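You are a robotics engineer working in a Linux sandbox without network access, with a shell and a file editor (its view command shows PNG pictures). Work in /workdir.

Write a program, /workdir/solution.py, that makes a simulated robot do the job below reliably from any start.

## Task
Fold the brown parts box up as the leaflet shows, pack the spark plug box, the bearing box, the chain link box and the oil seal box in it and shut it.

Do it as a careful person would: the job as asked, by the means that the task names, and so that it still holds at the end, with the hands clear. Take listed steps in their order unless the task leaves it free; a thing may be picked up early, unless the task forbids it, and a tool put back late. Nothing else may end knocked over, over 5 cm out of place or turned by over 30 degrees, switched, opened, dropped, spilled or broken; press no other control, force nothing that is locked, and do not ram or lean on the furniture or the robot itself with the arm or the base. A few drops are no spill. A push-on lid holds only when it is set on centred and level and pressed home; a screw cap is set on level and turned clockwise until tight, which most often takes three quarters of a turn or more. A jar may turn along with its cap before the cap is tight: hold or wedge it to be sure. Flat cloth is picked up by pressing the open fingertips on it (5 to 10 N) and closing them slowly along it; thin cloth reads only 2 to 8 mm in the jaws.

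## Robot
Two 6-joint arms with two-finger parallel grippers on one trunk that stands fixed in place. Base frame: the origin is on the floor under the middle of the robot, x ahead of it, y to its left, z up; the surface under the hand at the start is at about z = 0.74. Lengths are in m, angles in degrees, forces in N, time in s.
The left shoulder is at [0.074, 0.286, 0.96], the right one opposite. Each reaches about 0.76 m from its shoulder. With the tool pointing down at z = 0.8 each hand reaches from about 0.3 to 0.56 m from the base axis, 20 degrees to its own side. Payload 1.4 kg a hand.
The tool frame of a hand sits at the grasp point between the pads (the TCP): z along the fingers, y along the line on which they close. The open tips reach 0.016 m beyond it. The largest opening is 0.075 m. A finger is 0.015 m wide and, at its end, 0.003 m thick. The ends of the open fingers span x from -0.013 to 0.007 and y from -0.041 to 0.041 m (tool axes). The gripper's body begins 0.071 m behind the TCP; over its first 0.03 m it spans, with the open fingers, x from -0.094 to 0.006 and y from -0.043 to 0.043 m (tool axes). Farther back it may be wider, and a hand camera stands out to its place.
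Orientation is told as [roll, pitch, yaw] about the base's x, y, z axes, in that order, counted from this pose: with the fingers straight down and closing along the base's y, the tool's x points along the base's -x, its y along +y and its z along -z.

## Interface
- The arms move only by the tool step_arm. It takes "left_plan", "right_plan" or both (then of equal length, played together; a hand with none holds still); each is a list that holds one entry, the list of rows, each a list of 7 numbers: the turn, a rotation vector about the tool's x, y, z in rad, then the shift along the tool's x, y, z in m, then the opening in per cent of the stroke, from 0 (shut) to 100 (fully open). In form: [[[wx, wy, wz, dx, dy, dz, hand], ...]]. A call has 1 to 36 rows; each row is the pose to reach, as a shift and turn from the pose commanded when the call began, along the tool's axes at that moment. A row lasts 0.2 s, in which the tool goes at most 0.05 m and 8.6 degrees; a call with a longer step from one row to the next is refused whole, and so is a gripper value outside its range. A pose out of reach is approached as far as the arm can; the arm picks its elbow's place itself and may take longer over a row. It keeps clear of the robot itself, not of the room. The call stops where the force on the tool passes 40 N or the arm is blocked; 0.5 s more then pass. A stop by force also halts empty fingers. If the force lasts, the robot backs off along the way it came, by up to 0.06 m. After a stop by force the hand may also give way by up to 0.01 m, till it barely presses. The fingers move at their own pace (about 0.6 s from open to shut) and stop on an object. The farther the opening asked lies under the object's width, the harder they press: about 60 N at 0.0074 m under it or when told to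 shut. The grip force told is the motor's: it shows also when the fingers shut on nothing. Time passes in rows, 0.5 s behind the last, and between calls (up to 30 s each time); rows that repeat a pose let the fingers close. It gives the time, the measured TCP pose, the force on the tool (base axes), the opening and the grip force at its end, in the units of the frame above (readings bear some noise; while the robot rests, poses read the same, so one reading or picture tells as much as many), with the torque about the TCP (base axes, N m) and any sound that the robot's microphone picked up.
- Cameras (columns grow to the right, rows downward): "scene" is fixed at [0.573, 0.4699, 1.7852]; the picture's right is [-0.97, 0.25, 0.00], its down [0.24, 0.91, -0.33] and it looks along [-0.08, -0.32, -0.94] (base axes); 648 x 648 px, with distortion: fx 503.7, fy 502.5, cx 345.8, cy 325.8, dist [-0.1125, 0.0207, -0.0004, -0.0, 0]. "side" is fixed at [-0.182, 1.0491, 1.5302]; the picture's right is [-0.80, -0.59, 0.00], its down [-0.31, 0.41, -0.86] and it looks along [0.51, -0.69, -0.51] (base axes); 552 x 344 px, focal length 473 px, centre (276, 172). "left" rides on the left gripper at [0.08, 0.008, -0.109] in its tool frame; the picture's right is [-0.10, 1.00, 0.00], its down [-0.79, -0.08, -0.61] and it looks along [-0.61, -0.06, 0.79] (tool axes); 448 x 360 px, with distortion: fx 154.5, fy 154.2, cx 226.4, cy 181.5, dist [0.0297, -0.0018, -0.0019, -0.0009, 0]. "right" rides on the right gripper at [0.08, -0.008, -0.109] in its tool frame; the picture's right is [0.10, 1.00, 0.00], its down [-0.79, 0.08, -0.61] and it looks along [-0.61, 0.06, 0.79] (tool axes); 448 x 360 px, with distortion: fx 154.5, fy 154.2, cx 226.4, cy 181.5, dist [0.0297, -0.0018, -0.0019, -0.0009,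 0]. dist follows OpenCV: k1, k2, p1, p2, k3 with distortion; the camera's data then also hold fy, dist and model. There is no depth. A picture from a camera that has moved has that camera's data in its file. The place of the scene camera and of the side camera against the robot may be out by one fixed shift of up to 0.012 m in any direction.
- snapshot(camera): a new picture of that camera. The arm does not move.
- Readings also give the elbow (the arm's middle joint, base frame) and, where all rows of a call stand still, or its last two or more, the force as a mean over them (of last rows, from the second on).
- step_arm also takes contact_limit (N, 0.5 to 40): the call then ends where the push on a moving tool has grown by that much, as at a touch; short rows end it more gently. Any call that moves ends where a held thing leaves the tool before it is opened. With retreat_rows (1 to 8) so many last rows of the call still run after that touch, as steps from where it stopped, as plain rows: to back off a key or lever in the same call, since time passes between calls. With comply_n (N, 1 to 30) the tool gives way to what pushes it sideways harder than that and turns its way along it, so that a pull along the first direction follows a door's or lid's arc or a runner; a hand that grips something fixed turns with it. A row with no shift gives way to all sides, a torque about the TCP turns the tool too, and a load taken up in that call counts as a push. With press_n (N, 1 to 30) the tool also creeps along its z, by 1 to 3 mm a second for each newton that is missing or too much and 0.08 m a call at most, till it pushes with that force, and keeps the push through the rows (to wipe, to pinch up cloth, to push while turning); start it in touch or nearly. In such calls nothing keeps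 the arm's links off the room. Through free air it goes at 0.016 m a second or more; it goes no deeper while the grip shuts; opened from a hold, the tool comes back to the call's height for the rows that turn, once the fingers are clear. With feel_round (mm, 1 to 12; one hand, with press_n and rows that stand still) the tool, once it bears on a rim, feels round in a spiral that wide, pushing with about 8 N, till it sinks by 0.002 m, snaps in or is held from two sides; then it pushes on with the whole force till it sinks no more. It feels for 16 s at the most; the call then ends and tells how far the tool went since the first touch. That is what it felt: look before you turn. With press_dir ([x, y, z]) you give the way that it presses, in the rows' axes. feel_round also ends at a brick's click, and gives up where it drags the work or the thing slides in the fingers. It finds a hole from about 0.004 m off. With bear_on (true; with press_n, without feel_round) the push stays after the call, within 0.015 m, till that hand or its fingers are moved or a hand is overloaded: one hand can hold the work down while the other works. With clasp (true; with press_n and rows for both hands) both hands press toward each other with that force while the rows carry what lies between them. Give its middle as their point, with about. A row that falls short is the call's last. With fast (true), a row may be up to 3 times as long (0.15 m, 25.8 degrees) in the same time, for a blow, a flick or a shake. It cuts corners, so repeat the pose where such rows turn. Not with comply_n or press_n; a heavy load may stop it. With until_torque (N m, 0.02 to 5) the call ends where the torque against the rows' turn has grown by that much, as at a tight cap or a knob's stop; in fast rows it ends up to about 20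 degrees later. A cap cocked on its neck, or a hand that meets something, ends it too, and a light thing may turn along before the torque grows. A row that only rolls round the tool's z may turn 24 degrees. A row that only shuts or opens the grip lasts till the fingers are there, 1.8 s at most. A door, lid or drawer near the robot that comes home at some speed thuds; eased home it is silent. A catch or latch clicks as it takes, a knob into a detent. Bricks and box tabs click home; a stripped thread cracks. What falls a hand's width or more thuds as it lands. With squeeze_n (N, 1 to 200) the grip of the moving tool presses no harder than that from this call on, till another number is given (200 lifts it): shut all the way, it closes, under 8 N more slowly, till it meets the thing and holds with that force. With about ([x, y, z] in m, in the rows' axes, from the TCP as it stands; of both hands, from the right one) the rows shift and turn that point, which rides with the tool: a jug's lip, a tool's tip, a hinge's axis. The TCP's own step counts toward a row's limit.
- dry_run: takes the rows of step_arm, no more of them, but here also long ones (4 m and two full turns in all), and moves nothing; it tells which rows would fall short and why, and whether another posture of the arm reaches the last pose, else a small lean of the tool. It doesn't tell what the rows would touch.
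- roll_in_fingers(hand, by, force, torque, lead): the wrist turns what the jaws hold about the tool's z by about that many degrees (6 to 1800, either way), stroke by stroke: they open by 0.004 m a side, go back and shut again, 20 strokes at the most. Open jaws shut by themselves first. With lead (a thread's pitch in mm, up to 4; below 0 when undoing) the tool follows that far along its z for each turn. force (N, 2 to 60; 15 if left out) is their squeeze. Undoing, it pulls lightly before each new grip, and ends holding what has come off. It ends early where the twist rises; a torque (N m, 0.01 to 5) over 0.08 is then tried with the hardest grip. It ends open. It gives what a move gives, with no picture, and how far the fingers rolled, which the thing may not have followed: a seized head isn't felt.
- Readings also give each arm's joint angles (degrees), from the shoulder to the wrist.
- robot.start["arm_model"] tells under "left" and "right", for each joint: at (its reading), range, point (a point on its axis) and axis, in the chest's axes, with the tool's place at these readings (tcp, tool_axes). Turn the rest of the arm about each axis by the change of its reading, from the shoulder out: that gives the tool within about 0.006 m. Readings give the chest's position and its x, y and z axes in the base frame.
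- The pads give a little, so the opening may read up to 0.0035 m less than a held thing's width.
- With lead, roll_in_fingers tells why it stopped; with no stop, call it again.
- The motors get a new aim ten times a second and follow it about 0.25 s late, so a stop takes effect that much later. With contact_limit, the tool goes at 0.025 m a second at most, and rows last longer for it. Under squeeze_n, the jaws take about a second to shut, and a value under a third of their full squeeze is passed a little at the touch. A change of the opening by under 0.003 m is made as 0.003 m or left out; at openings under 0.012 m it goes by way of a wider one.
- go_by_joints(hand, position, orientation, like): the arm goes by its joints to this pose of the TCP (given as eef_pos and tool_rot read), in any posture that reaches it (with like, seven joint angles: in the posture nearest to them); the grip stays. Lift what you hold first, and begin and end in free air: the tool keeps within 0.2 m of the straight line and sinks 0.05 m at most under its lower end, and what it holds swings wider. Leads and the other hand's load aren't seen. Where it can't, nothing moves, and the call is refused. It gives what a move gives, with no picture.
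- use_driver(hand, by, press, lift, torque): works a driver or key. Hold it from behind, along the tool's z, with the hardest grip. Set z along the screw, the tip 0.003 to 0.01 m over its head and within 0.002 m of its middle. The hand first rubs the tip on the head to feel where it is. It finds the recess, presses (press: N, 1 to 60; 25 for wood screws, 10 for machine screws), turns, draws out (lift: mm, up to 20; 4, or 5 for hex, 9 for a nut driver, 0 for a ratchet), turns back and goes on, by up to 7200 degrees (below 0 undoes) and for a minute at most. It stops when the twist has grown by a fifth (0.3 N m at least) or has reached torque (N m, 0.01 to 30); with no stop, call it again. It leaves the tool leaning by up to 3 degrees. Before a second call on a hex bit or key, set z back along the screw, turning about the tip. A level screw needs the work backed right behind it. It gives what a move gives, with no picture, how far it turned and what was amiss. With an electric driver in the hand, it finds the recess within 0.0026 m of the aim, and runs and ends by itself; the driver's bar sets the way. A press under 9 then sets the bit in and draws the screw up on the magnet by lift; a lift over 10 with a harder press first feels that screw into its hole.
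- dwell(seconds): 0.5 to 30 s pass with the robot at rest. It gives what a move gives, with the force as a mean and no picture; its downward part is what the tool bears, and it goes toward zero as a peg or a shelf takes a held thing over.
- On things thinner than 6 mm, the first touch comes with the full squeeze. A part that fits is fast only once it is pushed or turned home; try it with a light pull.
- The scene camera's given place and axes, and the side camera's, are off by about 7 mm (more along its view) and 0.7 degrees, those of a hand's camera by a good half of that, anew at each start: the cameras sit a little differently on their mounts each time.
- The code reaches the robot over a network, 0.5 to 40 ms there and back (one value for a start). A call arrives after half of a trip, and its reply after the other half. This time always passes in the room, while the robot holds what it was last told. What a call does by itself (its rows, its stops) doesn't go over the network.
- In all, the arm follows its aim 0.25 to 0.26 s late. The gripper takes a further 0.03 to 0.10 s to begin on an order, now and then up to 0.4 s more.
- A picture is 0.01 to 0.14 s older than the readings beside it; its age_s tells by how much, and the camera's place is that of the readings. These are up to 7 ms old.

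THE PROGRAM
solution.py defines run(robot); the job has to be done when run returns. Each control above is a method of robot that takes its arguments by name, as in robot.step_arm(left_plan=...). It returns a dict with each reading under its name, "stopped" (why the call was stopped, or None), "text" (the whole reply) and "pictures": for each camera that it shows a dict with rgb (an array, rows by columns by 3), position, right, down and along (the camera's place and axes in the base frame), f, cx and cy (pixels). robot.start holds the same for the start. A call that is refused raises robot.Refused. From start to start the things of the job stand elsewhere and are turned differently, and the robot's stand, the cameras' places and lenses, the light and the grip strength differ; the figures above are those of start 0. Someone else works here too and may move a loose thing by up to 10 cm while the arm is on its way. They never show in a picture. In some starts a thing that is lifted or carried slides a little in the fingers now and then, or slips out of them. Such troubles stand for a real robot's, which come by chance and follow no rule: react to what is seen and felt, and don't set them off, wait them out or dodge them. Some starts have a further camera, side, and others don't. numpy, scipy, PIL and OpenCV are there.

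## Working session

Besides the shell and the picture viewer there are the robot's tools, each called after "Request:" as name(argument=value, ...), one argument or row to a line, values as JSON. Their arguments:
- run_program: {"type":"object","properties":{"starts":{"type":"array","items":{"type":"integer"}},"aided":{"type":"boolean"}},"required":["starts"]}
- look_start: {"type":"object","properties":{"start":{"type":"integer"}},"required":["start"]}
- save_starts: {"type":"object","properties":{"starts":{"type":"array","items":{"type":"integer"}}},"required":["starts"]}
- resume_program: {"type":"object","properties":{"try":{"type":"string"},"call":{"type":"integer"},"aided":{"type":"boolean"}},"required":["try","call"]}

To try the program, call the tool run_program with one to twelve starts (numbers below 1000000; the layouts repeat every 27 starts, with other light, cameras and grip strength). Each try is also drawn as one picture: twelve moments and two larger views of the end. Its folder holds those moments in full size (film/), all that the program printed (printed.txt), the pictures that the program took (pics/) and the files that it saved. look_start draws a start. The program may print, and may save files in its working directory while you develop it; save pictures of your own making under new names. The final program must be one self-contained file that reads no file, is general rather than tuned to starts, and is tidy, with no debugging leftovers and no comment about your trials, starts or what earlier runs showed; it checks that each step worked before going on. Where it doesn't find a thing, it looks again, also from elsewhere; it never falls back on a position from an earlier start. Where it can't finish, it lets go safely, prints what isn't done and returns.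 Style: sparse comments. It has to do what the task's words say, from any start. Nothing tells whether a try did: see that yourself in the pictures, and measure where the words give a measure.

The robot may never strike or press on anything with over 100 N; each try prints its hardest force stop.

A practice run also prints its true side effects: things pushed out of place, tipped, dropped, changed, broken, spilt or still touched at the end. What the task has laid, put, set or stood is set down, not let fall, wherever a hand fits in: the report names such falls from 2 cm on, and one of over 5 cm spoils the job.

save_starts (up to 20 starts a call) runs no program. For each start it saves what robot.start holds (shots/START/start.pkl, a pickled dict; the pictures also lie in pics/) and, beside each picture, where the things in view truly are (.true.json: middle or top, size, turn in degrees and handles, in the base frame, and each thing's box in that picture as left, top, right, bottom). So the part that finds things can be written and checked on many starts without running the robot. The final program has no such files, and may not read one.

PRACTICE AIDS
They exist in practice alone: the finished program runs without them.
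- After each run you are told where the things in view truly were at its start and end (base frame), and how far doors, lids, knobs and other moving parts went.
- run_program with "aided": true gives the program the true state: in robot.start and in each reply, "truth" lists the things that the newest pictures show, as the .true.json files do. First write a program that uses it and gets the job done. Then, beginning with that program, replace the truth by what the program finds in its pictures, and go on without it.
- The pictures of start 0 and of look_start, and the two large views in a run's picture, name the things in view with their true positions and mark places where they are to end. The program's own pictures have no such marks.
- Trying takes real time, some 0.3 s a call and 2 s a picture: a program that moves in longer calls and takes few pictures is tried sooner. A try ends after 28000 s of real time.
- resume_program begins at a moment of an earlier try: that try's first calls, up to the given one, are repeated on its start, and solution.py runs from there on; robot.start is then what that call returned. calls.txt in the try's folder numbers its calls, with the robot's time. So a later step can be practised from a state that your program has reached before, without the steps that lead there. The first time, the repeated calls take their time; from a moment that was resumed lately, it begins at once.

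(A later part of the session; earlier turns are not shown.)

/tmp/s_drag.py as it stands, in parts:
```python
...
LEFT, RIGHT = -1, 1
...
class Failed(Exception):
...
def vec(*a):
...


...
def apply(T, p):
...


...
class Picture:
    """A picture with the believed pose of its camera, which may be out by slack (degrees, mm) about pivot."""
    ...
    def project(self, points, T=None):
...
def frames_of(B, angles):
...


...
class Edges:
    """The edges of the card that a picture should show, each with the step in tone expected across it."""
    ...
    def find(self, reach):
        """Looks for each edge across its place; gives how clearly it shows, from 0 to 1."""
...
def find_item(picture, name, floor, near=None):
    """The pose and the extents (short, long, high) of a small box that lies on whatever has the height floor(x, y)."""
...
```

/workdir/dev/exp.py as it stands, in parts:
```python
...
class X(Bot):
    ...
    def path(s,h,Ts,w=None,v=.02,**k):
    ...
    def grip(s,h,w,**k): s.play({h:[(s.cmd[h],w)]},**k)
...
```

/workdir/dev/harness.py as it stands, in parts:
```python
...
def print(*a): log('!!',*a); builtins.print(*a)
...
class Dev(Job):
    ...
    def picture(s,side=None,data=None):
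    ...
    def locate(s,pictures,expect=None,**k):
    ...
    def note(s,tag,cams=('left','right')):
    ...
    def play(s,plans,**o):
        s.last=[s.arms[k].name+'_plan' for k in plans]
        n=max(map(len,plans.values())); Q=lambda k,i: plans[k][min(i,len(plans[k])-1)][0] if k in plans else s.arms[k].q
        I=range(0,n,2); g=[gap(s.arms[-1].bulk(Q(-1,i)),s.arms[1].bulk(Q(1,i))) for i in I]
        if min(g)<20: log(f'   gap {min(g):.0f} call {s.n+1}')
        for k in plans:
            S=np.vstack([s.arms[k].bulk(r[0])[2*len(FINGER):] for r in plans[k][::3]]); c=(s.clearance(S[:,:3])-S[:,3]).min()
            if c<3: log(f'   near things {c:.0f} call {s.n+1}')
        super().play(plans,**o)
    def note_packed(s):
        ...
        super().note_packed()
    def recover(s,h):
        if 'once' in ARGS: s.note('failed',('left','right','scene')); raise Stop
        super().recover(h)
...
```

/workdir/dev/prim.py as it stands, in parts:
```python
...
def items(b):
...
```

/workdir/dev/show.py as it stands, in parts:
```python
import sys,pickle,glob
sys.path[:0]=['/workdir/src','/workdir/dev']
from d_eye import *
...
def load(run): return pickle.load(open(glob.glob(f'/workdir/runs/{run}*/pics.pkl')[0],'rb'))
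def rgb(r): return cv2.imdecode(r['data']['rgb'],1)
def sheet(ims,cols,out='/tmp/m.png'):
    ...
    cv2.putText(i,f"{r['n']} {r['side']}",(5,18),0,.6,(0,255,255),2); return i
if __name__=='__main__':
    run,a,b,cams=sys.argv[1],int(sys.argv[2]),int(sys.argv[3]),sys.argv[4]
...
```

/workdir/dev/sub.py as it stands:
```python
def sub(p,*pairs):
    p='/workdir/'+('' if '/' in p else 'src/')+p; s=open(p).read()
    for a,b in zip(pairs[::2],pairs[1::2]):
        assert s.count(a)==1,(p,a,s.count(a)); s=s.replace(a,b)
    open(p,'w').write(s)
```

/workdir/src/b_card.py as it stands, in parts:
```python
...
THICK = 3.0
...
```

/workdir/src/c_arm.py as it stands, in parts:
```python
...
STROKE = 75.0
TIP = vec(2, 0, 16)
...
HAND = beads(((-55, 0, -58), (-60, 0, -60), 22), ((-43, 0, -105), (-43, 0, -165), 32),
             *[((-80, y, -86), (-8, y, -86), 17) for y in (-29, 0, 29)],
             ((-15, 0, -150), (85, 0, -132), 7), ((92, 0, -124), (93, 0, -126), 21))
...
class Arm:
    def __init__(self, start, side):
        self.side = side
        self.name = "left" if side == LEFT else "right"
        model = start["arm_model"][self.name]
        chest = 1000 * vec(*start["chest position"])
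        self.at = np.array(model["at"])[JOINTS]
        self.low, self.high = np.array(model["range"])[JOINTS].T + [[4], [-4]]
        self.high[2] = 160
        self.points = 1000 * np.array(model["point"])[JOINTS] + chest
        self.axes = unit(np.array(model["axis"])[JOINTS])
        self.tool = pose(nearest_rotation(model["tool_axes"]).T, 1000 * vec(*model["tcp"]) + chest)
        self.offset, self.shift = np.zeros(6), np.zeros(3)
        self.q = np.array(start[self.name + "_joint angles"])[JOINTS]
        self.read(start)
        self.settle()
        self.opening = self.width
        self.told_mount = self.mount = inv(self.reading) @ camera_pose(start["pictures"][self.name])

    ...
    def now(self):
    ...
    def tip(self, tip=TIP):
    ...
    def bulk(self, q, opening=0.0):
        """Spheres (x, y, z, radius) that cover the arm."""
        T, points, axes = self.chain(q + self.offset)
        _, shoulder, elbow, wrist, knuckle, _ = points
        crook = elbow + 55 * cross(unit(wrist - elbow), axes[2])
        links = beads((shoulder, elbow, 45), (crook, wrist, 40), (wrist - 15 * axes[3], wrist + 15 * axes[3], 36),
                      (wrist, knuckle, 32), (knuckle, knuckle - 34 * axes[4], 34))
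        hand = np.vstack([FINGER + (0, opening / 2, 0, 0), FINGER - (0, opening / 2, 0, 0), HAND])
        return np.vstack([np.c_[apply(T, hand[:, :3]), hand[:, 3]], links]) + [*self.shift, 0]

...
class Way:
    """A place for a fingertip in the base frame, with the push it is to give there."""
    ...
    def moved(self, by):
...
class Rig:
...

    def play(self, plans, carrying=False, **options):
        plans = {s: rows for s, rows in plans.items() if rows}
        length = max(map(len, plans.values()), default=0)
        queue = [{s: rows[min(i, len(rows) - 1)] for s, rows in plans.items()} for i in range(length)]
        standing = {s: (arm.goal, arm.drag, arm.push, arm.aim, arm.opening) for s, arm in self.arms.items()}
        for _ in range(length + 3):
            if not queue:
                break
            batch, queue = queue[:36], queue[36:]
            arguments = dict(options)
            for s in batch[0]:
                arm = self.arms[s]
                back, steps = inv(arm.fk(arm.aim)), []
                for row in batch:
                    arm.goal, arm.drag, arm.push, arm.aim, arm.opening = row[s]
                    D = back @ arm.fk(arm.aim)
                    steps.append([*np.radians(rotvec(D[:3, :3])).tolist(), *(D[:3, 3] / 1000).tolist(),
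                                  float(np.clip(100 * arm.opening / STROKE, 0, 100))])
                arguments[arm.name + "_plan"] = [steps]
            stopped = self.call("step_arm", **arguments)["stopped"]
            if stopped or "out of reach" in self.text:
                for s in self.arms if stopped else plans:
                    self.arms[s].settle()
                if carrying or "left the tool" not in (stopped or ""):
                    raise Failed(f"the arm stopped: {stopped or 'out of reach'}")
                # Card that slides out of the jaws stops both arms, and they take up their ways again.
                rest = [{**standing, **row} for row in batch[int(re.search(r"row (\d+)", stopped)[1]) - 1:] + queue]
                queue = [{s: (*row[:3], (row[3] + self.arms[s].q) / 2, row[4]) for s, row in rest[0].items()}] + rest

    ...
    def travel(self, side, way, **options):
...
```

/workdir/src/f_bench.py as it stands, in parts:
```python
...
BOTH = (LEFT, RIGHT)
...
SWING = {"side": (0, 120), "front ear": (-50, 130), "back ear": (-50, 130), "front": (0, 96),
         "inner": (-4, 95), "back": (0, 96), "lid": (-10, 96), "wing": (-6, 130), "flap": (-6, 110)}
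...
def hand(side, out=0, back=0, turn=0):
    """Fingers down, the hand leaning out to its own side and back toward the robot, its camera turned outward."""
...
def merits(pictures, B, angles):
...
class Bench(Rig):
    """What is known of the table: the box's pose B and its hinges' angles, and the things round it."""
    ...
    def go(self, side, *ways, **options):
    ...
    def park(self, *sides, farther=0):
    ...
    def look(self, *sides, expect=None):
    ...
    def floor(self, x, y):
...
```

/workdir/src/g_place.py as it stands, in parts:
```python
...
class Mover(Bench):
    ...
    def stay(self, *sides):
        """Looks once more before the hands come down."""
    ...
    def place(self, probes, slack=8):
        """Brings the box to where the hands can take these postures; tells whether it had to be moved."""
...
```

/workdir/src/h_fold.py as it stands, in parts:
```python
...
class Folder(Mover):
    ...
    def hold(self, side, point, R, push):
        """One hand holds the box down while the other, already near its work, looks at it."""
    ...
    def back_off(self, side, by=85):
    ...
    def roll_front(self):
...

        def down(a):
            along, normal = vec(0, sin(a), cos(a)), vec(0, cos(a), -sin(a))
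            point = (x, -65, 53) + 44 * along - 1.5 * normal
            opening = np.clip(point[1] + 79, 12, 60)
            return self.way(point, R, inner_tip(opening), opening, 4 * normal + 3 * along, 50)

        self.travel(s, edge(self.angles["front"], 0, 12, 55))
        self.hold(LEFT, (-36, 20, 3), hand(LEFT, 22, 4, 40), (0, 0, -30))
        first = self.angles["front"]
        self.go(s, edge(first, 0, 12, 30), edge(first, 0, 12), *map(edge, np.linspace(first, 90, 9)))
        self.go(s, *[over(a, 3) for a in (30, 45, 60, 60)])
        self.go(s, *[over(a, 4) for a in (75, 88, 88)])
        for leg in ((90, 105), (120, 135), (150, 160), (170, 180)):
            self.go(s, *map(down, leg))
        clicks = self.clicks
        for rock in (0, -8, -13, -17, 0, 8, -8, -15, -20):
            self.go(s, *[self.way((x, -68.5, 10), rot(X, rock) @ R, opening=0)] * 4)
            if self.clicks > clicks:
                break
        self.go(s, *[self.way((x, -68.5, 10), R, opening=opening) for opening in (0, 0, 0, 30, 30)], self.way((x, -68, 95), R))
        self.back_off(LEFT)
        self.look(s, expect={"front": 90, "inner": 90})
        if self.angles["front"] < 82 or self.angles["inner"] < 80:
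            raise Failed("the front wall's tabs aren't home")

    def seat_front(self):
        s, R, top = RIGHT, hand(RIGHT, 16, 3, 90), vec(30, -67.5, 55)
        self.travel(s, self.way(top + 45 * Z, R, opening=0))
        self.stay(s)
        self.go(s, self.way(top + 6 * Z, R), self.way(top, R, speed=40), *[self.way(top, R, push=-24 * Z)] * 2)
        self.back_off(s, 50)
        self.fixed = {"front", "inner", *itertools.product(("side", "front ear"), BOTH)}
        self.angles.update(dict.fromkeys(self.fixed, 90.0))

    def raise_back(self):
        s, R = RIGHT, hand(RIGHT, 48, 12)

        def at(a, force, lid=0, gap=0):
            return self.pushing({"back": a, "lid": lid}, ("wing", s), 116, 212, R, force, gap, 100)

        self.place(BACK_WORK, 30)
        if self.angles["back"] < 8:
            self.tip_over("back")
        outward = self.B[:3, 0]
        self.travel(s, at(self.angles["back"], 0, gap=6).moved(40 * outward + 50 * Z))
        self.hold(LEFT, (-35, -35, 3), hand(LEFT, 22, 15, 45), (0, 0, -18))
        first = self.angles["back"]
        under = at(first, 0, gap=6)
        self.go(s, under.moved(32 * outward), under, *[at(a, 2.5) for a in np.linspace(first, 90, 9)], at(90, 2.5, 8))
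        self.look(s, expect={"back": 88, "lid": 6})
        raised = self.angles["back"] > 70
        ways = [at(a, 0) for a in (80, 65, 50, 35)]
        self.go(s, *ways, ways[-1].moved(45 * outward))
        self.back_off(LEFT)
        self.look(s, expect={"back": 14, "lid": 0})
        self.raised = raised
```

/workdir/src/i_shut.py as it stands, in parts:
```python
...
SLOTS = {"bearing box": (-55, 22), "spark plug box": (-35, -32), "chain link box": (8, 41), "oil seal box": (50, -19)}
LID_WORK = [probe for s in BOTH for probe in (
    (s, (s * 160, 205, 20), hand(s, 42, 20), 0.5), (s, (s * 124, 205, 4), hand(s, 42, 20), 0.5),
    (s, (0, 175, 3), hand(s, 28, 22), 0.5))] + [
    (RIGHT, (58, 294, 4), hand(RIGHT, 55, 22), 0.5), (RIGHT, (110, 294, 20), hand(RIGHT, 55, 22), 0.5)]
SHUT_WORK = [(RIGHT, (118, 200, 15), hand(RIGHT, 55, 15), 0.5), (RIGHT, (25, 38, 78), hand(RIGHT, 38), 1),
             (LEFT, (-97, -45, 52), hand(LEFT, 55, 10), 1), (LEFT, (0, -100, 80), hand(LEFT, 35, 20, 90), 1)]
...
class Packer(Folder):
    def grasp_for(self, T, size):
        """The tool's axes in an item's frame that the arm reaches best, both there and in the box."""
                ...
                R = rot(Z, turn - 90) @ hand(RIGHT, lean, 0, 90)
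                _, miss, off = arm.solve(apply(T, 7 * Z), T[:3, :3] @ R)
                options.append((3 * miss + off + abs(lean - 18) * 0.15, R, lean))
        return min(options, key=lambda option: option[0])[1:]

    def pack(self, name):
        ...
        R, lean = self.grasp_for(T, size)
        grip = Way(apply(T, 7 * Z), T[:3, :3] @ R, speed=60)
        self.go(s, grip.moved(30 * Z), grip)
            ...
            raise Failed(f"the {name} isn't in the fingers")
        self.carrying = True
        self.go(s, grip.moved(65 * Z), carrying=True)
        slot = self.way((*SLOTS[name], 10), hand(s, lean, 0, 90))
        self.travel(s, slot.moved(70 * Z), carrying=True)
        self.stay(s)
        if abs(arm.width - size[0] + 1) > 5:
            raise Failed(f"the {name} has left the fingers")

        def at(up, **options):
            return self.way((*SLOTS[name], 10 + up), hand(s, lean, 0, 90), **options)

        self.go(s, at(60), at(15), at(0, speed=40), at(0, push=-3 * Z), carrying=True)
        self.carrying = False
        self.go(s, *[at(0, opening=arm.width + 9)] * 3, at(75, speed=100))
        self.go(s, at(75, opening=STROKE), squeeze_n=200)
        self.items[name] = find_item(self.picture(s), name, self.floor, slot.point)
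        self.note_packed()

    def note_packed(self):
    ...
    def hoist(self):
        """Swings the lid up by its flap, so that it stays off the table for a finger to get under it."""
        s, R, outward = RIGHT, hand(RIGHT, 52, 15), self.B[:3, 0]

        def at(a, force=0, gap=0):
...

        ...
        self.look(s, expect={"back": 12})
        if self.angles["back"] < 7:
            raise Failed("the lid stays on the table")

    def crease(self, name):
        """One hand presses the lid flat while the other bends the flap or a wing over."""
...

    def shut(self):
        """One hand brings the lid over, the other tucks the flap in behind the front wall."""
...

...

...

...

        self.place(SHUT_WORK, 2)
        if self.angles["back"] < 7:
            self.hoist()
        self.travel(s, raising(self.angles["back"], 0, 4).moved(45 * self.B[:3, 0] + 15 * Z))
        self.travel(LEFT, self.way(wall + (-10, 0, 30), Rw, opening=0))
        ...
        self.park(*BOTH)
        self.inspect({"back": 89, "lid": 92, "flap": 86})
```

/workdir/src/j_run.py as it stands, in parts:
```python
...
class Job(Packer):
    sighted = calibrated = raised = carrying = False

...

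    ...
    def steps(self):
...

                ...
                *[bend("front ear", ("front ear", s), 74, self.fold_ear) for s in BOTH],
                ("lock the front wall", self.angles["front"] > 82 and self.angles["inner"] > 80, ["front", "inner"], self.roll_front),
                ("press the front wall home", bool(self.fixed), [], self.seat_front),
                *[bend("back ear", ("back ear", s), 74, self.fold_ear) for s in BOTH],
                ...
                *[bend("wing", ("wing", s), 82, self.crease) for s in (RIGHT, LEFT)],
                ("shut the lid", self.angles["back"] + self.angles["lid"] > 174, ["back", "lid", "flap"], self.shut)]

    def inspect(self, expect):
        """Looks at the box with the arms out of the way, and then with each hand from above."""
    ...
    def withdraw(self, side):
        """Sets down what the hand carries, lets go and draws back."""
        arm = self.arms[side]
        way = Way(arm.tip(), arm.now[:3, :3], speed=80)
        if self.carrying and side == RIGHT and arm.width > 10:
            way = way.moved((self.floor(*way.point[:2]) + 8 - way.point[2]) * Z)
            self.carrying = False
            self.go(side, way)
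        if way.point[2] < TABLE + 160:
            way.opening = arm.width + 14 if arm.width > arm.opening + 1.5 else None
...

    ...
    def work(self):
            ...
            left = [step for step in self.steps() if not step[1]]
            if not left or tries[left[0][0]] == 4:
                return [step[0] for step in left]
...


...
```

```bash
cd /workdir && cat > dev/re_look.py <<'E'
"""re_look.py RUN n : replays the look that ended at call n, and draws the edges"""
import sys; sys.path[:0]=['/workdir/dev','/workdir/src']
from show import *
from j_run import *
def pic(r):
    p=Picture({**r['data'],'rgb':rgb(r)},r['T'],r['slack'],r['pivot']); m=cv2.imdecode(r['mask'],0).astype('f4'); p.robot=np.where(m>=255,1e6,m*8).astype('f4'); p.rec=r; return p
def group(R,n):
    last=[r for r in R if r['n']==n][-1]; return [r for r in R if r.get('fitA') is not None and n-12<r['n']<=n and r['fitA']==last['fitA']]
def draw(p,B,A,k=2):
    i=rgb(p.rec)[...,::-1]; i=(255*(i/max(np.percentile(i,99),60)).clip(0,1)**.75).astype('u1'); e=Edges(p,frames_of(B,A)); c=e.find(2); px=p.project(e.points)
    if p.rec['side'] is None:
        o=p.project(apply(B,(0,30,20)))-(112,90); k=4; i=cv2.getRectSubPix(i,(224,180),tuple(map(float,o+(111.5,89.5)))); px=px-o
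    i=cv2.resize(i,None,fx=k,fy=k,interpolation=cv2.INTER_CUBIC)
    for q,v in zip(px,c): cv2.circle(i,tuple(int(x) for x in (q+.5)*k),2,(0,255,0) if v>.35 else (0,0,255),-1)
    return i
if __name__=='__main__':
    G=group(load(sys.argv[1]),int(sys.argv[2])); P=[pic(r) for r in G]; r=G[-1]
    b=Bench.__new__(Bench); b.B=r['B']; b.angles=dict(r['angles']); b.fixed=set()
    b.locate(P,r['expect']); print({k:round(v) for k,v in b.angles.items() if abs(v)>2},merits(P,b.B,b.angles))
    ims=[draw(p,b.B,b.angles) for p in P]
    for k in r['expect'] or ():
        print(k); a=range(*SWING[k if k in SWING else k[0]],5); print(vec(*a).astype(int)); print(np.array([merits(P,b.B,{**b.angles,k:x}) for x in a]).T.round().astype(int))
    A={**b.angles,**(r['expect'] or {})}; ims+=[draw(p,b.B,A) for p in P]; sheet(ims,len(P))
E
python dev/re_look.py 066_start23 150
```

```text
{'front': 91, ('side', -1): 86, ('front ear', -1): 88, ('back ear', -1): -40, ('side', 1): 89, ('front ear', 1): 87, ('back ear', 1): -41} [45.1 77.8]
front
[ 0  5 10 15 20 25 30 35 40 45 50 55 60 65 70 75 80 85 90 95]
[[39 40 40 40 39 39 40 40 41 43 43 44 44 44 44 45 46 45 45 46]
 [14 14 15 15 15 19 19 18 18 17 18 13 13 15 18 19 15  3 56 38]]
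inner
[-4  1  6 11 16 21 26 31 36 41 46 51 56 61 66 71 76 81 86 91]
[[45 45 45 45 45 45 45 45 44 44 45 44 44 44 45 45 45 45 45 45]
 [16 75 74 74 68 60 55 52 47 44 45 56 67 71 73 74 68 65 75 75]]
```

View /tmp/m.png

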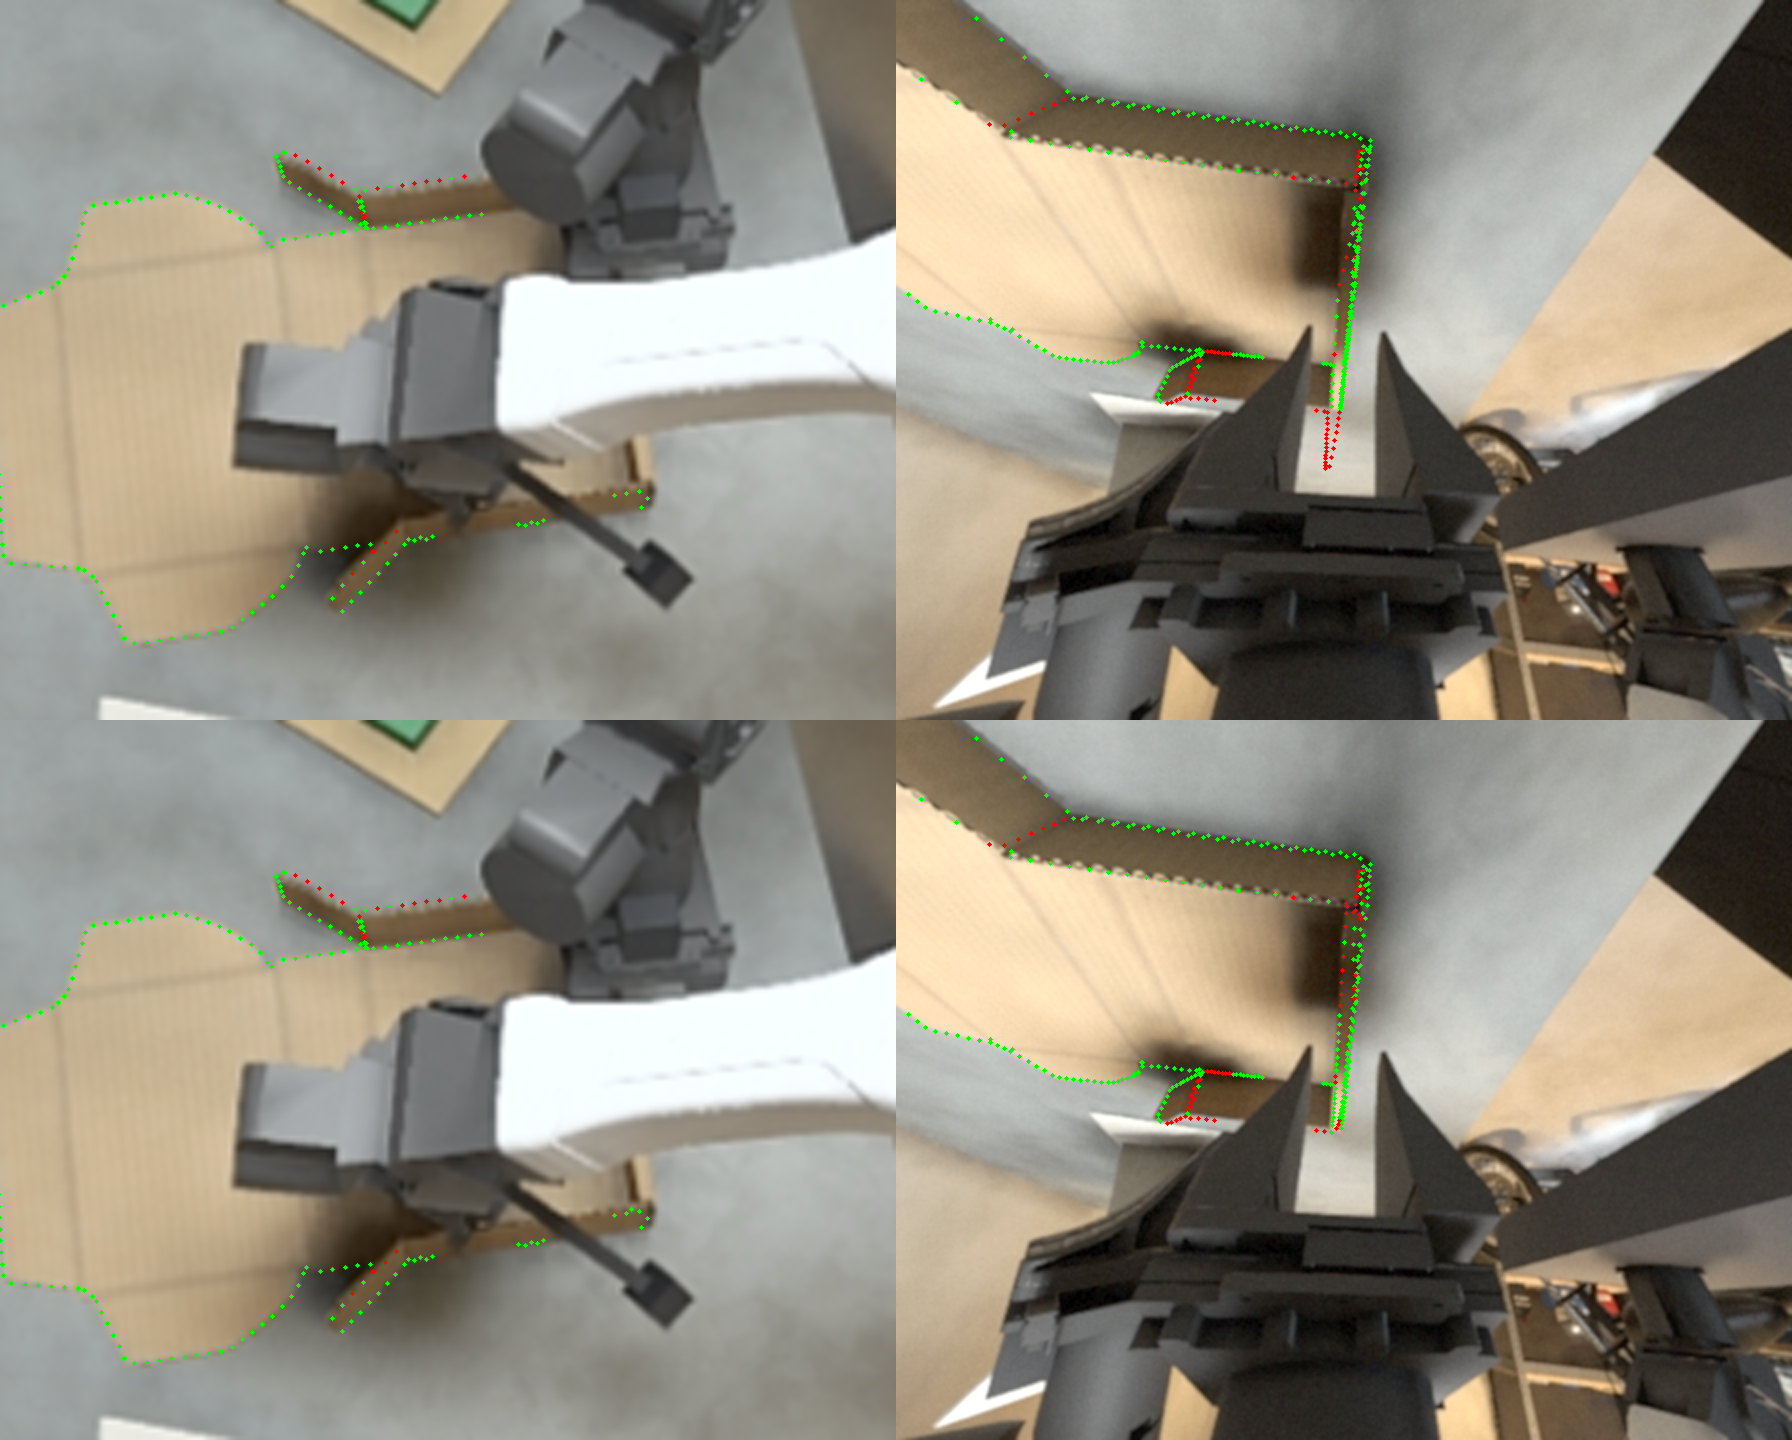

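```bash
cd /workdir && cat > /tmp/e1.py <<'E'
from sub import sub
sub('c_arm.py','''        self.opening = self.width
''','''        self.opening, self.load = self.width, 0
''','''FINGER - (0, opening / 2, 0, 0), HAND])''','''FINGER - (0, opening / 2, 0, 0), HAND, (*TIP, self.load)])''',
'''    def play(self, plans, carrying=False, **options):''','''    def play(self, plans, **options):''',
'''if carrying or "left the tool" not in (stopped or ""):''','''if self.arms[RIGHT].load or "left the tool" not in (stopped or ""):''')
sub('h_fold.py','''self.hold(LEFT, (-36, 20, 3), hand(LEFT, 22, 4, 40), (0, 0, -30))''','''self.hold(LEFT, (-39, 22, 3), hand(LEFT, 23, 3, 30), (0, 0, -30))''',
'''        clicks = self.clicks
        for rock''','''        for rock''','''            if self.clicks > clicks:''','''            if self.clicks > 1:''',
'''        self.look(s, expect={"front": 90, "inner": 90})
        if self.angles["front"] < 82 or self.angles["inner"] < 80:
            raise Failed("the front wall's tabs aren't home")
''','''        if self.clicks < 2:
            raise Failed("the front wall's tabs haven't clicked home")
''',
'''        s, R, top = RIGHT, hand(RIGHT, 16, 3, 90), vec(30, -67.5, 55)
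        self.travel(s, self.way(top + 45 * Z, R, opening=0))
''','''        s, R, top = RIGHT, hand(RIGHT, 8, -6), vec(20, -66.5, 55)
        self.fixed = {"front", "inner", *itertools.product(("side", "front ear"), BOTH)}
        self.angles.update(dict.fromkeys(self.fixed, 90.0))
        self.park(LEFT)
        self.travel(s, self.way(top + 45 * Z, R, opening=0))
''','''        self.back_off(s, 50)
        self.fixed = {"front", "inner", *itertools.product(("side", "front ear"), BOTH)}
        self.angles.update(dict.fromkeys(self.fixed, 90.0))
''','''        self.back_off(s, 50)
        self.note("seated", ("right",))  # build: drop
        self.seated = True
''','''expect={"back": 14, "lid": 0}''','''expect={"back": 35, "lid": 0}''')
sub('i_shut.py','''apply(T, 7 * Z), T[:3, :3] @ R)
''','''apply(T, 5 * Z), T[:3, :3] @ R)
''','''        grip = Way(apply(T, 7 * Z), T[:3, :3] @ R, speed=60)''','''        self.source = grip = Way(apply(T, 5 * Z), T[:3, :3] @ R, speed=60)''',
'''        self.carrying = True
        self.go(s, grip.moved(65 * Z), carrying=True)
        slot = self.way((*SLOTS[name], 10), hand(s, lean, 0, 90))
        self.travel(s, slot.moved(70 * Z), carrying=True)
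        self.stay(s)
        if abs(arm.width - size[0] + 1) > 5:
            raise Failed(f"the {name} has left the fingers")

        def at(up, **options):
            return self.way((*SLOTS[name], 10 + up), hand(s, lean, 0, 90), **options)

        self.go(s, at(60), at(15), at(0, speed=40), at(0, push=-3 * Z), carrying=True)
        self.carrying = False
        self.go(s, *[at(0, opening=arm.width + 9)] * 3, at(75, speed=100))
        self.go(s, at(75, opening=STROKE), squeeze_n=200)
        self.items[name] = find_item(self.picture(s), name, self.floor, slot.point)
        self.note_packed()
''','''
        def slot(up=0):
            return self.way((*SLOTS[name], THICK + 5 + up), hand(s, lean, 0, 90))

        arm.load = size[1] / 2 + 5
        self.go(s, grip.moved(90 * Z))
        self.travel(s, slot(95))
        self.stay(s)
        if abs(arm.width - size[0] + 1) > 5:
            raise Failed(f"the {name} has left the fingers")
        self.set_down(slot())
        self.items[name] = find_item(self.picture(s), name, self.floor, slot().point)
        self.note_packed()

    def set_down(self, way):
        arm = self.arms[RIGHT]

        def at(up, **options):
            return Way(way.point + up * Z, way.R, **options)

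        self.go(RIGHT, at(85), at(17), at(0, speed=40), at(0, push=-3 * Z))
        arm.load = 0
        self.go(RIGHT, *[at(0, opening=arm.width + 9)] * 3, at(80, speed=100))
        self.go(RIGHT, at(80, opening=STROKE), squeeze_n=200)
''','''        s, R, outward = RIGHT, hand(RIGHT, 52, 15), self.B[:3, 0]
''','''        self.place(LID_WORK, 30)
        s, R, outward = RIGHT, hand(RIGHT, 52, 15), self.B[:3, 0]
''','''        self.place(SHUT_WORK, 2)
        if self.angles["back"] < 7:
            self.hoist()
''','''        if self.angles["back"] < 7:
            self.hoist()
        self.place(SHUT_WORK, 2)
''','''        self.inspect({"back": 89, "lid": 92, "flap": 86})''','''        self.angles["flap"] = 88.0
        self.inspect({"back": 89, "lid": 92})
        if not self.is_shut():
            raise Failed("the lid has sprung up")''','''    def shut(self):''','''    def is_shut(self):
        return self.angles["back"] + self.angles["lid"] > 174

    def shut(self):''')
sub('j_run.py','sighted = calibrated = raised = carrying = False','sighted = calibrated = seated = raised = False',
'''("lock the front wall", self.angles["front"] > 82 and self.angles["inner"] > 80, ["front", "inner"], self.roll_front),''','''("lock the front wall", self.clicks > 1, ["front", "inner"], self.roll_front),''',
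'bool(self.fixed)','self.seated','''self.angles["back"] + self.angles["lid"] > 174, ["back"''','''self.is_shut(), ["back"''',
'''        """Sets down what the hand carries, lets go and draws back."""
        arm = self.arms[side]
        way = Way(arm.tip(), arm.now[:3, :3], speed=80)
        if self.carrying and side == RIGHT and arm.width > 10:
            way = way.moved((self.floor(*way.point[:2]) + 8 - way.point[2]) * Z)
            self.carrying = False
            self.go(side, way)
''','''        """Puts back what the hand carries, lets go and draws back."""
        arm = self.arms[side]
        if arm.load and arm.width > 10:
            self.travel(side, self.source.moved(90 * Z))
            self.set_down(self.source)
        arm.load = 0
        way = Way(arm.tip(), arm.now[:3, :3], speed=80)
''','''        self.carrying = False

    def recover''','''
    def recover''','''            if not left or tries''','''            if self.is_shut():
                return []
            if tries''')
E
PYTHONPATH=dev python /tmp/e1.py && sed -i 's/s.arms\[k\].bulk(r\[0\])\[2\*len(FINGER):\]/np.delete(s.arms[k].bulk(r[0]),2*len(FINGER)+len(HAND),0)[2*len(FINGER):]/' dev/harness.py && python dev/build.py dev notes && sed -n 75,101p src/j_run.py
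```

```text
dev 1807 lines
                self.survey(self.inspect({name: self.angles[name] for name in hinges})[0])
                return self.note_packed()

    def work(self):
        """Does the first step that isn't done until all are; gives the names of those left undone."""
        tries = Counter()
        while True:
            left = [step for step in self.steps() if not step[1]]
            if self.is_shut():
                return []
            if tries[left[0][0]] == 4:
                return [step[0] for step in left]
            name, _, hinges, action, *arguments = left[0]
            tries[name] += 1
            self.begin(name)  # build: drop
            try:
                action(*arguments)
            except Failed as trouble:
                print(f"{name}: {trouble}")
                self.recover(hinges)


def run(robot):
    job = Job(robot)
    undone = job.work()
    job.clear_hands()
    if undone:
```

Request:
run_program(
  starts=[1,2,3,4,5,6,7,8,9,10,11,12],
  aided=true,
)

```text
start 1: the program crashed; ended at 427 s after 239 calls; force stops 0; side effects: none; picture: runs/067_start1/film.png
truly, at the start (base frame, m): brown parts box middle [0.382, 0.021, 0.741], turned -78.0 degrees; spark plug box middle [0.407, -0.291, 0.76], turned -31.0 degrees; brown parts box inside top [0.383, 0.021, 0.743], turned -78.0 degrees; bearing box middle [0.48, -0.334, 0.758], turned -31.0 degrees; chain link box middle [0.466, -0.191, 0.758], turned -31.0 degrees; oil seal box middle [0.539, -0.235, 0.757], turned -31.0 degrees; brown parts box front wall middle [0.286, 0.001, 0.741], turned to -0.0 degrees (shut 90.0, open 0.0); brown parts box wall top middle [0.258, -0.005, 0.741], turned to -0.0 degrees (shut 90.0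, open 0.0); brown parts box inner wall middle [0.231, -0.011, 0.741], turned to -0.0 degrees (shut 90.0, open 0.0); brown parts box left front ear middle [0.261, 0.12, 0.741], turned to -0.0 degrees (shut 90.0, open 0.0); brown parts box right front ear middle [0.312, -0.119, 0.741], turned to -0.0 degrees (shut 90.0, open 0.0); brown parts box left side middle [0.356, 0.14, 0.741], turned to 0.0 degrees (shut 90.0, open 0.0); order board middle [0.475, -0.264, 0.744], turned -31.0 degrees; brown parts box right side middle [0.407, -0.098, 0.741], turned to 0.0 degrees (shut 90.0, open 0.0); brown parts box back wall middle [0.477, 0.041, 0.741], turned to -0.0 degrees (shut 90.0, open 0.0); brown parts box left back ear middle [0.451, 0.161, 0.741], turned to 0.0 degrees (shut 90.0, open 0.0)
truly, at the end (base frame, m): brown parts box middle [0.39, 0.017, 0.741], turned -87.0 degrees; spark plug box middle [0.407, -0.291, 0.76], turned -31.0 degrees; brown parts box inside top [0.392, 0.017, 0.743], turned -87.0 degrees; bearing box middle [0.406, 0.075, 0.752], turned 93.0 degrees; chain link box middle [0.479, -0.225, 0.758], turned -33.0 degrees; oil seal box middle [0.539, -0.235, 0.757], turned -31.0 degrees; brown parts box left side middle [0.385, 0.113, 0.767], turned to 90.5 degrees (shut 90.0, open 0.0); brown parts box left back ear middle [0.455, 0.087, 0.767], turned to 90.0 degrees (shut 90.0, open 0.0); brown parts box wall top middle [0.321, 0.013, 0.792], turned to 94.4 degrees (shut 90.0, open 0.0); brown parts box left front ear middle [0.318, 0.08, 0.767], turned to 89.6 degrees (shut 90.0, open 0.0); brown parts box back wall middle [0.482, 0.021, 0.757], turned to 37.4 degrees (shut 90.0, open 0.0); brown parts box inner wall middle [0.325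, 0.013, 0.767], turned to 84.8 degrees (shut 90.0, open 0.0); brown parts box front wall middle [0.318, 0.013, 0.767], turned to 89.5 degrees (shut 90.0, open 0.0); brown parts box right back ear middle [0.461, -0.048, 0.767], turned to 90.0 degrees (shut 90.0, open 0.0); brown parts box lid middle [0.555, 0.024, 0.813], turned to 0.3 degrees (shut 90.0, open 0.0); brown parts box left lid wing middle [0.552, 0.136, 0.815], turned to 0.1 degrees (shut 90.0, open 0.0)
truly, parts that move: brown parts box front wall turns from 90 (shut) to 0 (open) degrees: -0 at the start, -0 to 90.6 on the way, 89.5 at the end; brown parts box wall top turns from 90 (shut) to 0 (open) degrees: -0 at the start, -0 to 98.2 on the way, 94.4 at the end; brown parts box inner wall turns from 90 (shut) to 0 (open) degrees: -0 at the start, -0 to 107.6 on the way, 84.8 at the end; brown parts box left front ear turns from 90 (shut) to 0 (open) degrees: -0 at the start, -78.9 to 156.5 on the way, 89.6 at the end; brown parts box right front ear turns from 90 (shut) to 0 (open) degrees: -0 at the start, -76.7 to 155.9 on the way, 89.6 at the end; brown parts box left side turns from 90 (shut) to 0 (open) degrees: 0 at the start, 0 to 161.3 on the way, 90.5 at the end; brown parts box right side turns from 90 (shut) to 0 (open) degrees: 0 at the start, 0 to 160.5 on the way, 90.4 at the end; brown parts box back wall turns from 90 (shut) to 0 (open) degrees: -0 at the start, -1.2 to 90.5 on the way, 37.4 at the end
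pack the bearing box: the bearing box isn't where it was
Traceback (most recent call last):
  File "solution.py", line 1804, in run
    undone=job.work(); job.clear_hands(); log('END',job.n,f't={job.clock:.0f}','undone',undone[:1])
  File "solution.py", line 1684, in work
    self.begin(name)  # build: drop
    ~~~~~~~~~~^^^^^^
  File "solution.py", line 1793, in begin
    pickle.dump({k:(v if k!='arms' else {j:a.__dict__ for j,a in v.items()}) for k,v in s.__dict__.items() if k not in('robot','pics')},open(f'ck_{s.n}.pkl','wb'))
    ~~~~~~~~~~~^^^^^^^^^^^^^^^^^^^^^^^^^^^^^^^^^^^^^^^^^^^^^^^^^^^^^^^^^^^^^^^^^^^^^^^^^^^^^^^^^^^^^^^^^^^^^^^^^^^^^^^^^^^^^^^^^^^^^^^^^^^^^^^^^^^^^^^^^^^^^^^^^^^^
_pickle.PicklingError: Can't pickle <class '<run_path>.Way'>: import of module '<run_path>' failed

start 2: the program ran to its end; ended at 589 s after 347 calls; force stops 0; side effects: none; picture: runs/067_start2/film.png
truly, at the start (base frame, m): brown parts box middle [0.522, 0.152, 0.741], turned 30.0 degrees; spark plug box middle [0.427, -0.219, 0.76], turned -25.0 degrees; brown parts box inside top [0.521, 0.153, 0.743], turned 30.0 degrees; bearing box middle [0.504, -0.255, 0.758], turned -25.0 degrees; chain link box middle [0.477, -0.114, 0.758], turned -25.0 degrees; oil seal box middle [0.554, -0.15, 0.757], turned -25.0 degrees; brown parts box left back ear middle [0.367, 0.174, 0.741], turned to 0.0 degrees (shut 90.0, open 0.0); brown parts box left side middle [0.416, 0.09, 0.741], turned to 0.0 degrees (shut 90.0, open 0.0); order board middle [0.493, -0.185, 0.744], turned -25.0 degrees; brown parts box left lid wing middle [0.329, 0.262, 0.741], turned to 0.0 degrees (shut 90.0, open 0.0); brown parts box left front ear middle [0.465, 0.006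, 0.741], turned to -0.0 degrees (shut 90.0, open 0.0); brown parts box back wall middle [0.473, 0.236, 0.741], turned to -0.0 degrees (shut 90.0, open 0.0); brown parts box lid middle [0.426, 0.315, 0.741], turned to 0.0 degrees (shut 90.0, open 0.0); brown parts box front wall middle [0.57, 0.068, 0.741], turned to -0.0 degrees (shut 90.0, open 0.0); brown parts box wall top middle [0.585, 0.043, 0.741], turned to -0.0 degrees (shut 90.0, open 0.0); brown parts box inner wall middle [0.599, 0.018, 0.741], turned to -0.0 degrees (shut 90.0, open 0.0)
truly, at the end (base frame, m): brown parts box middle [0.469, 0.097, 0.742], turned -101.0 degrees; spark plug box middle [0.427, -0.219, 0.76], turned -25.0 degrees; brown parts box inside top [0.47, 0.097, 0.743], turned -101.0 degrees; bearing box middle [0.504, -0.255, 0.758], turned -25.0 degrees; chain link box middle [0.477, -0.114, 0.758], turned -25.0 degrees; oil seal box middle [0.554, -0.15, 0.757], turned -25.0 degrees; brown parts box left front ear middle [0.412, 0.177, 0.768], turned to 86.2 degrees (shut 90.0, open 0.0); brown parts box inner wall middle [0.355, 0.118, 0.782], turned to 65.9 degrees (shut 90.0, open 0.0); brown parts box wall top middle [0.347, 0.12, 0.756], turned to 33.5 degrees (shut 90.0, open 0.0); brown parts box front wall middle [0.374, 0.115, 0.748], turned to 14.0 degrees (shut 90.0, open 0.0); brown parts box left side middle [0.487, 0.193, 0.767], turned to 88.1 degrees (shut 90.0, open 0.0); order board middle [0.493, -0.185, 0.744], turned -25.0 degrees; brown parts box right front ear middle [0.388, 0.042, 0.769], turned to 88.1 degrees (shut 90.0, open 0.0); brown parts box left back ear middle [0.579, 0.193, 0.766], turned to -37.4 degrees (shut 90.0, open 0.0); brown parts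 box right side middle [0.451, 0.001, 0.767], turned to 86.4 degrees (shut 90.0, open 0.0)
truly, parts that move: brown parts box left back ear turns from 90 (shut) to 0 (open) degrees: 0 at the start, -78.9 to 0.1 on the way, -37.4 at the end; brown parts box left side turns from 90 (shut) to 0 (open) degrees: 0 at the start, 0 to 161.5 on the way, 88.1 at the end; brown parts box left lid wing turns from 90 (shut) to 0 (open) degrees: 0 at the start, 0 to 0.1 on the way, 0.1 at the end; brown parts box left front ear turns from 90 (shut) to 0 (open) degrees: -0 at the start, -78.9 to 152 on the way, 86.2 at the end; brown parts box back wall turns from 90 (shut) to 0 (open) degrees: -0 at the start, -1.1 to 7.4 on the way, -0 at the end; brown parts box lid turns from 90 (shut) to 0 (open) degrees: 0 at the start, 0 to 0.1 on the way, -0 at the end; brown parts box front wall turns from 90 (shut) to 0 (open) degrees: -0 at the start, -0.6 to 91.4 on the way, 14 at the end; brown parts box wall top turns from 90 (shut) to 0 (open) degrees: -0 at the start, -0 to 66.6 on the way, 33.5 at the end
lock the front wall: the front wall's tabs haven't clicked home
lock the front wall: the front wall's tabs haven't clicked home
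lock the front wall: the front wall's tabs haven't clicked home
lock the front wall: the front wall's tabs haven't clicked home

start 3: the program crashed; ended at 466 s after 269 calls; force stops 0; side effects: none; picture: runs/067_start3/film.png
truly, at the start (base frame, m): brown parts box middle [0.398, 0.111, 0.741], turned -75.0 degrees; spark plug box middle [0.404, -0.151, 0.76], turned 172.0 degrees; brown parts box inside top [0.399, 0.112, 0.743], turned -75.0 degrees; bearing box middle [0.32, -0.139, 0.758], turned 172.0 degrees; chain link box middle [0.387, -0.266, 0.758], turned 172.0 degrees; oil seal box middle [0.303, -0.254, 0.757], turned 172.0 degrees; order board middle [0.351, -0.202, 0.744], turned 172.0 degrees; brown parts box front wall middle [0.304, 0.086, 0.741], turned to -0.0 degrees (shut 90.0, open 0.0); brown parts box wall top middle [0.276, 0.078, 0.741], turned to -0.0 degrees (shut 90.0, open 0.0); brown parts box inner wall middle [0.248, 0.071, 0.741], turned to -0.0 degrees (shut 90.0, open 0.0); brown parts box right front ear middle [0.335, -0.032, 0.741], turned to -0.0 degrees (shut 90.0, open 0.0); brown parts box right side middle [0.429, -0.007, 0.741], turned to 0.0 degrees (shut 90.0, open 0.0); brown parts box left front ear middle [0.272, 0.204, 0.741], turned to -0.0 degrees (shut 90.0, open 0.0); brown parts box left side middle [0.366, 0.229, 0.741], turned to 0.0 degrees (shut 90.0, open 0.0); brown parts box back wall middle [0.492, 0.136, 0.741], turned to -0.0 degrees (shut 90.0, open 0.0); brown parts box right back ear middle [0.523, 0.018, 0.741], turned to 0.0 degrees (shut 90.0, open 0.0)
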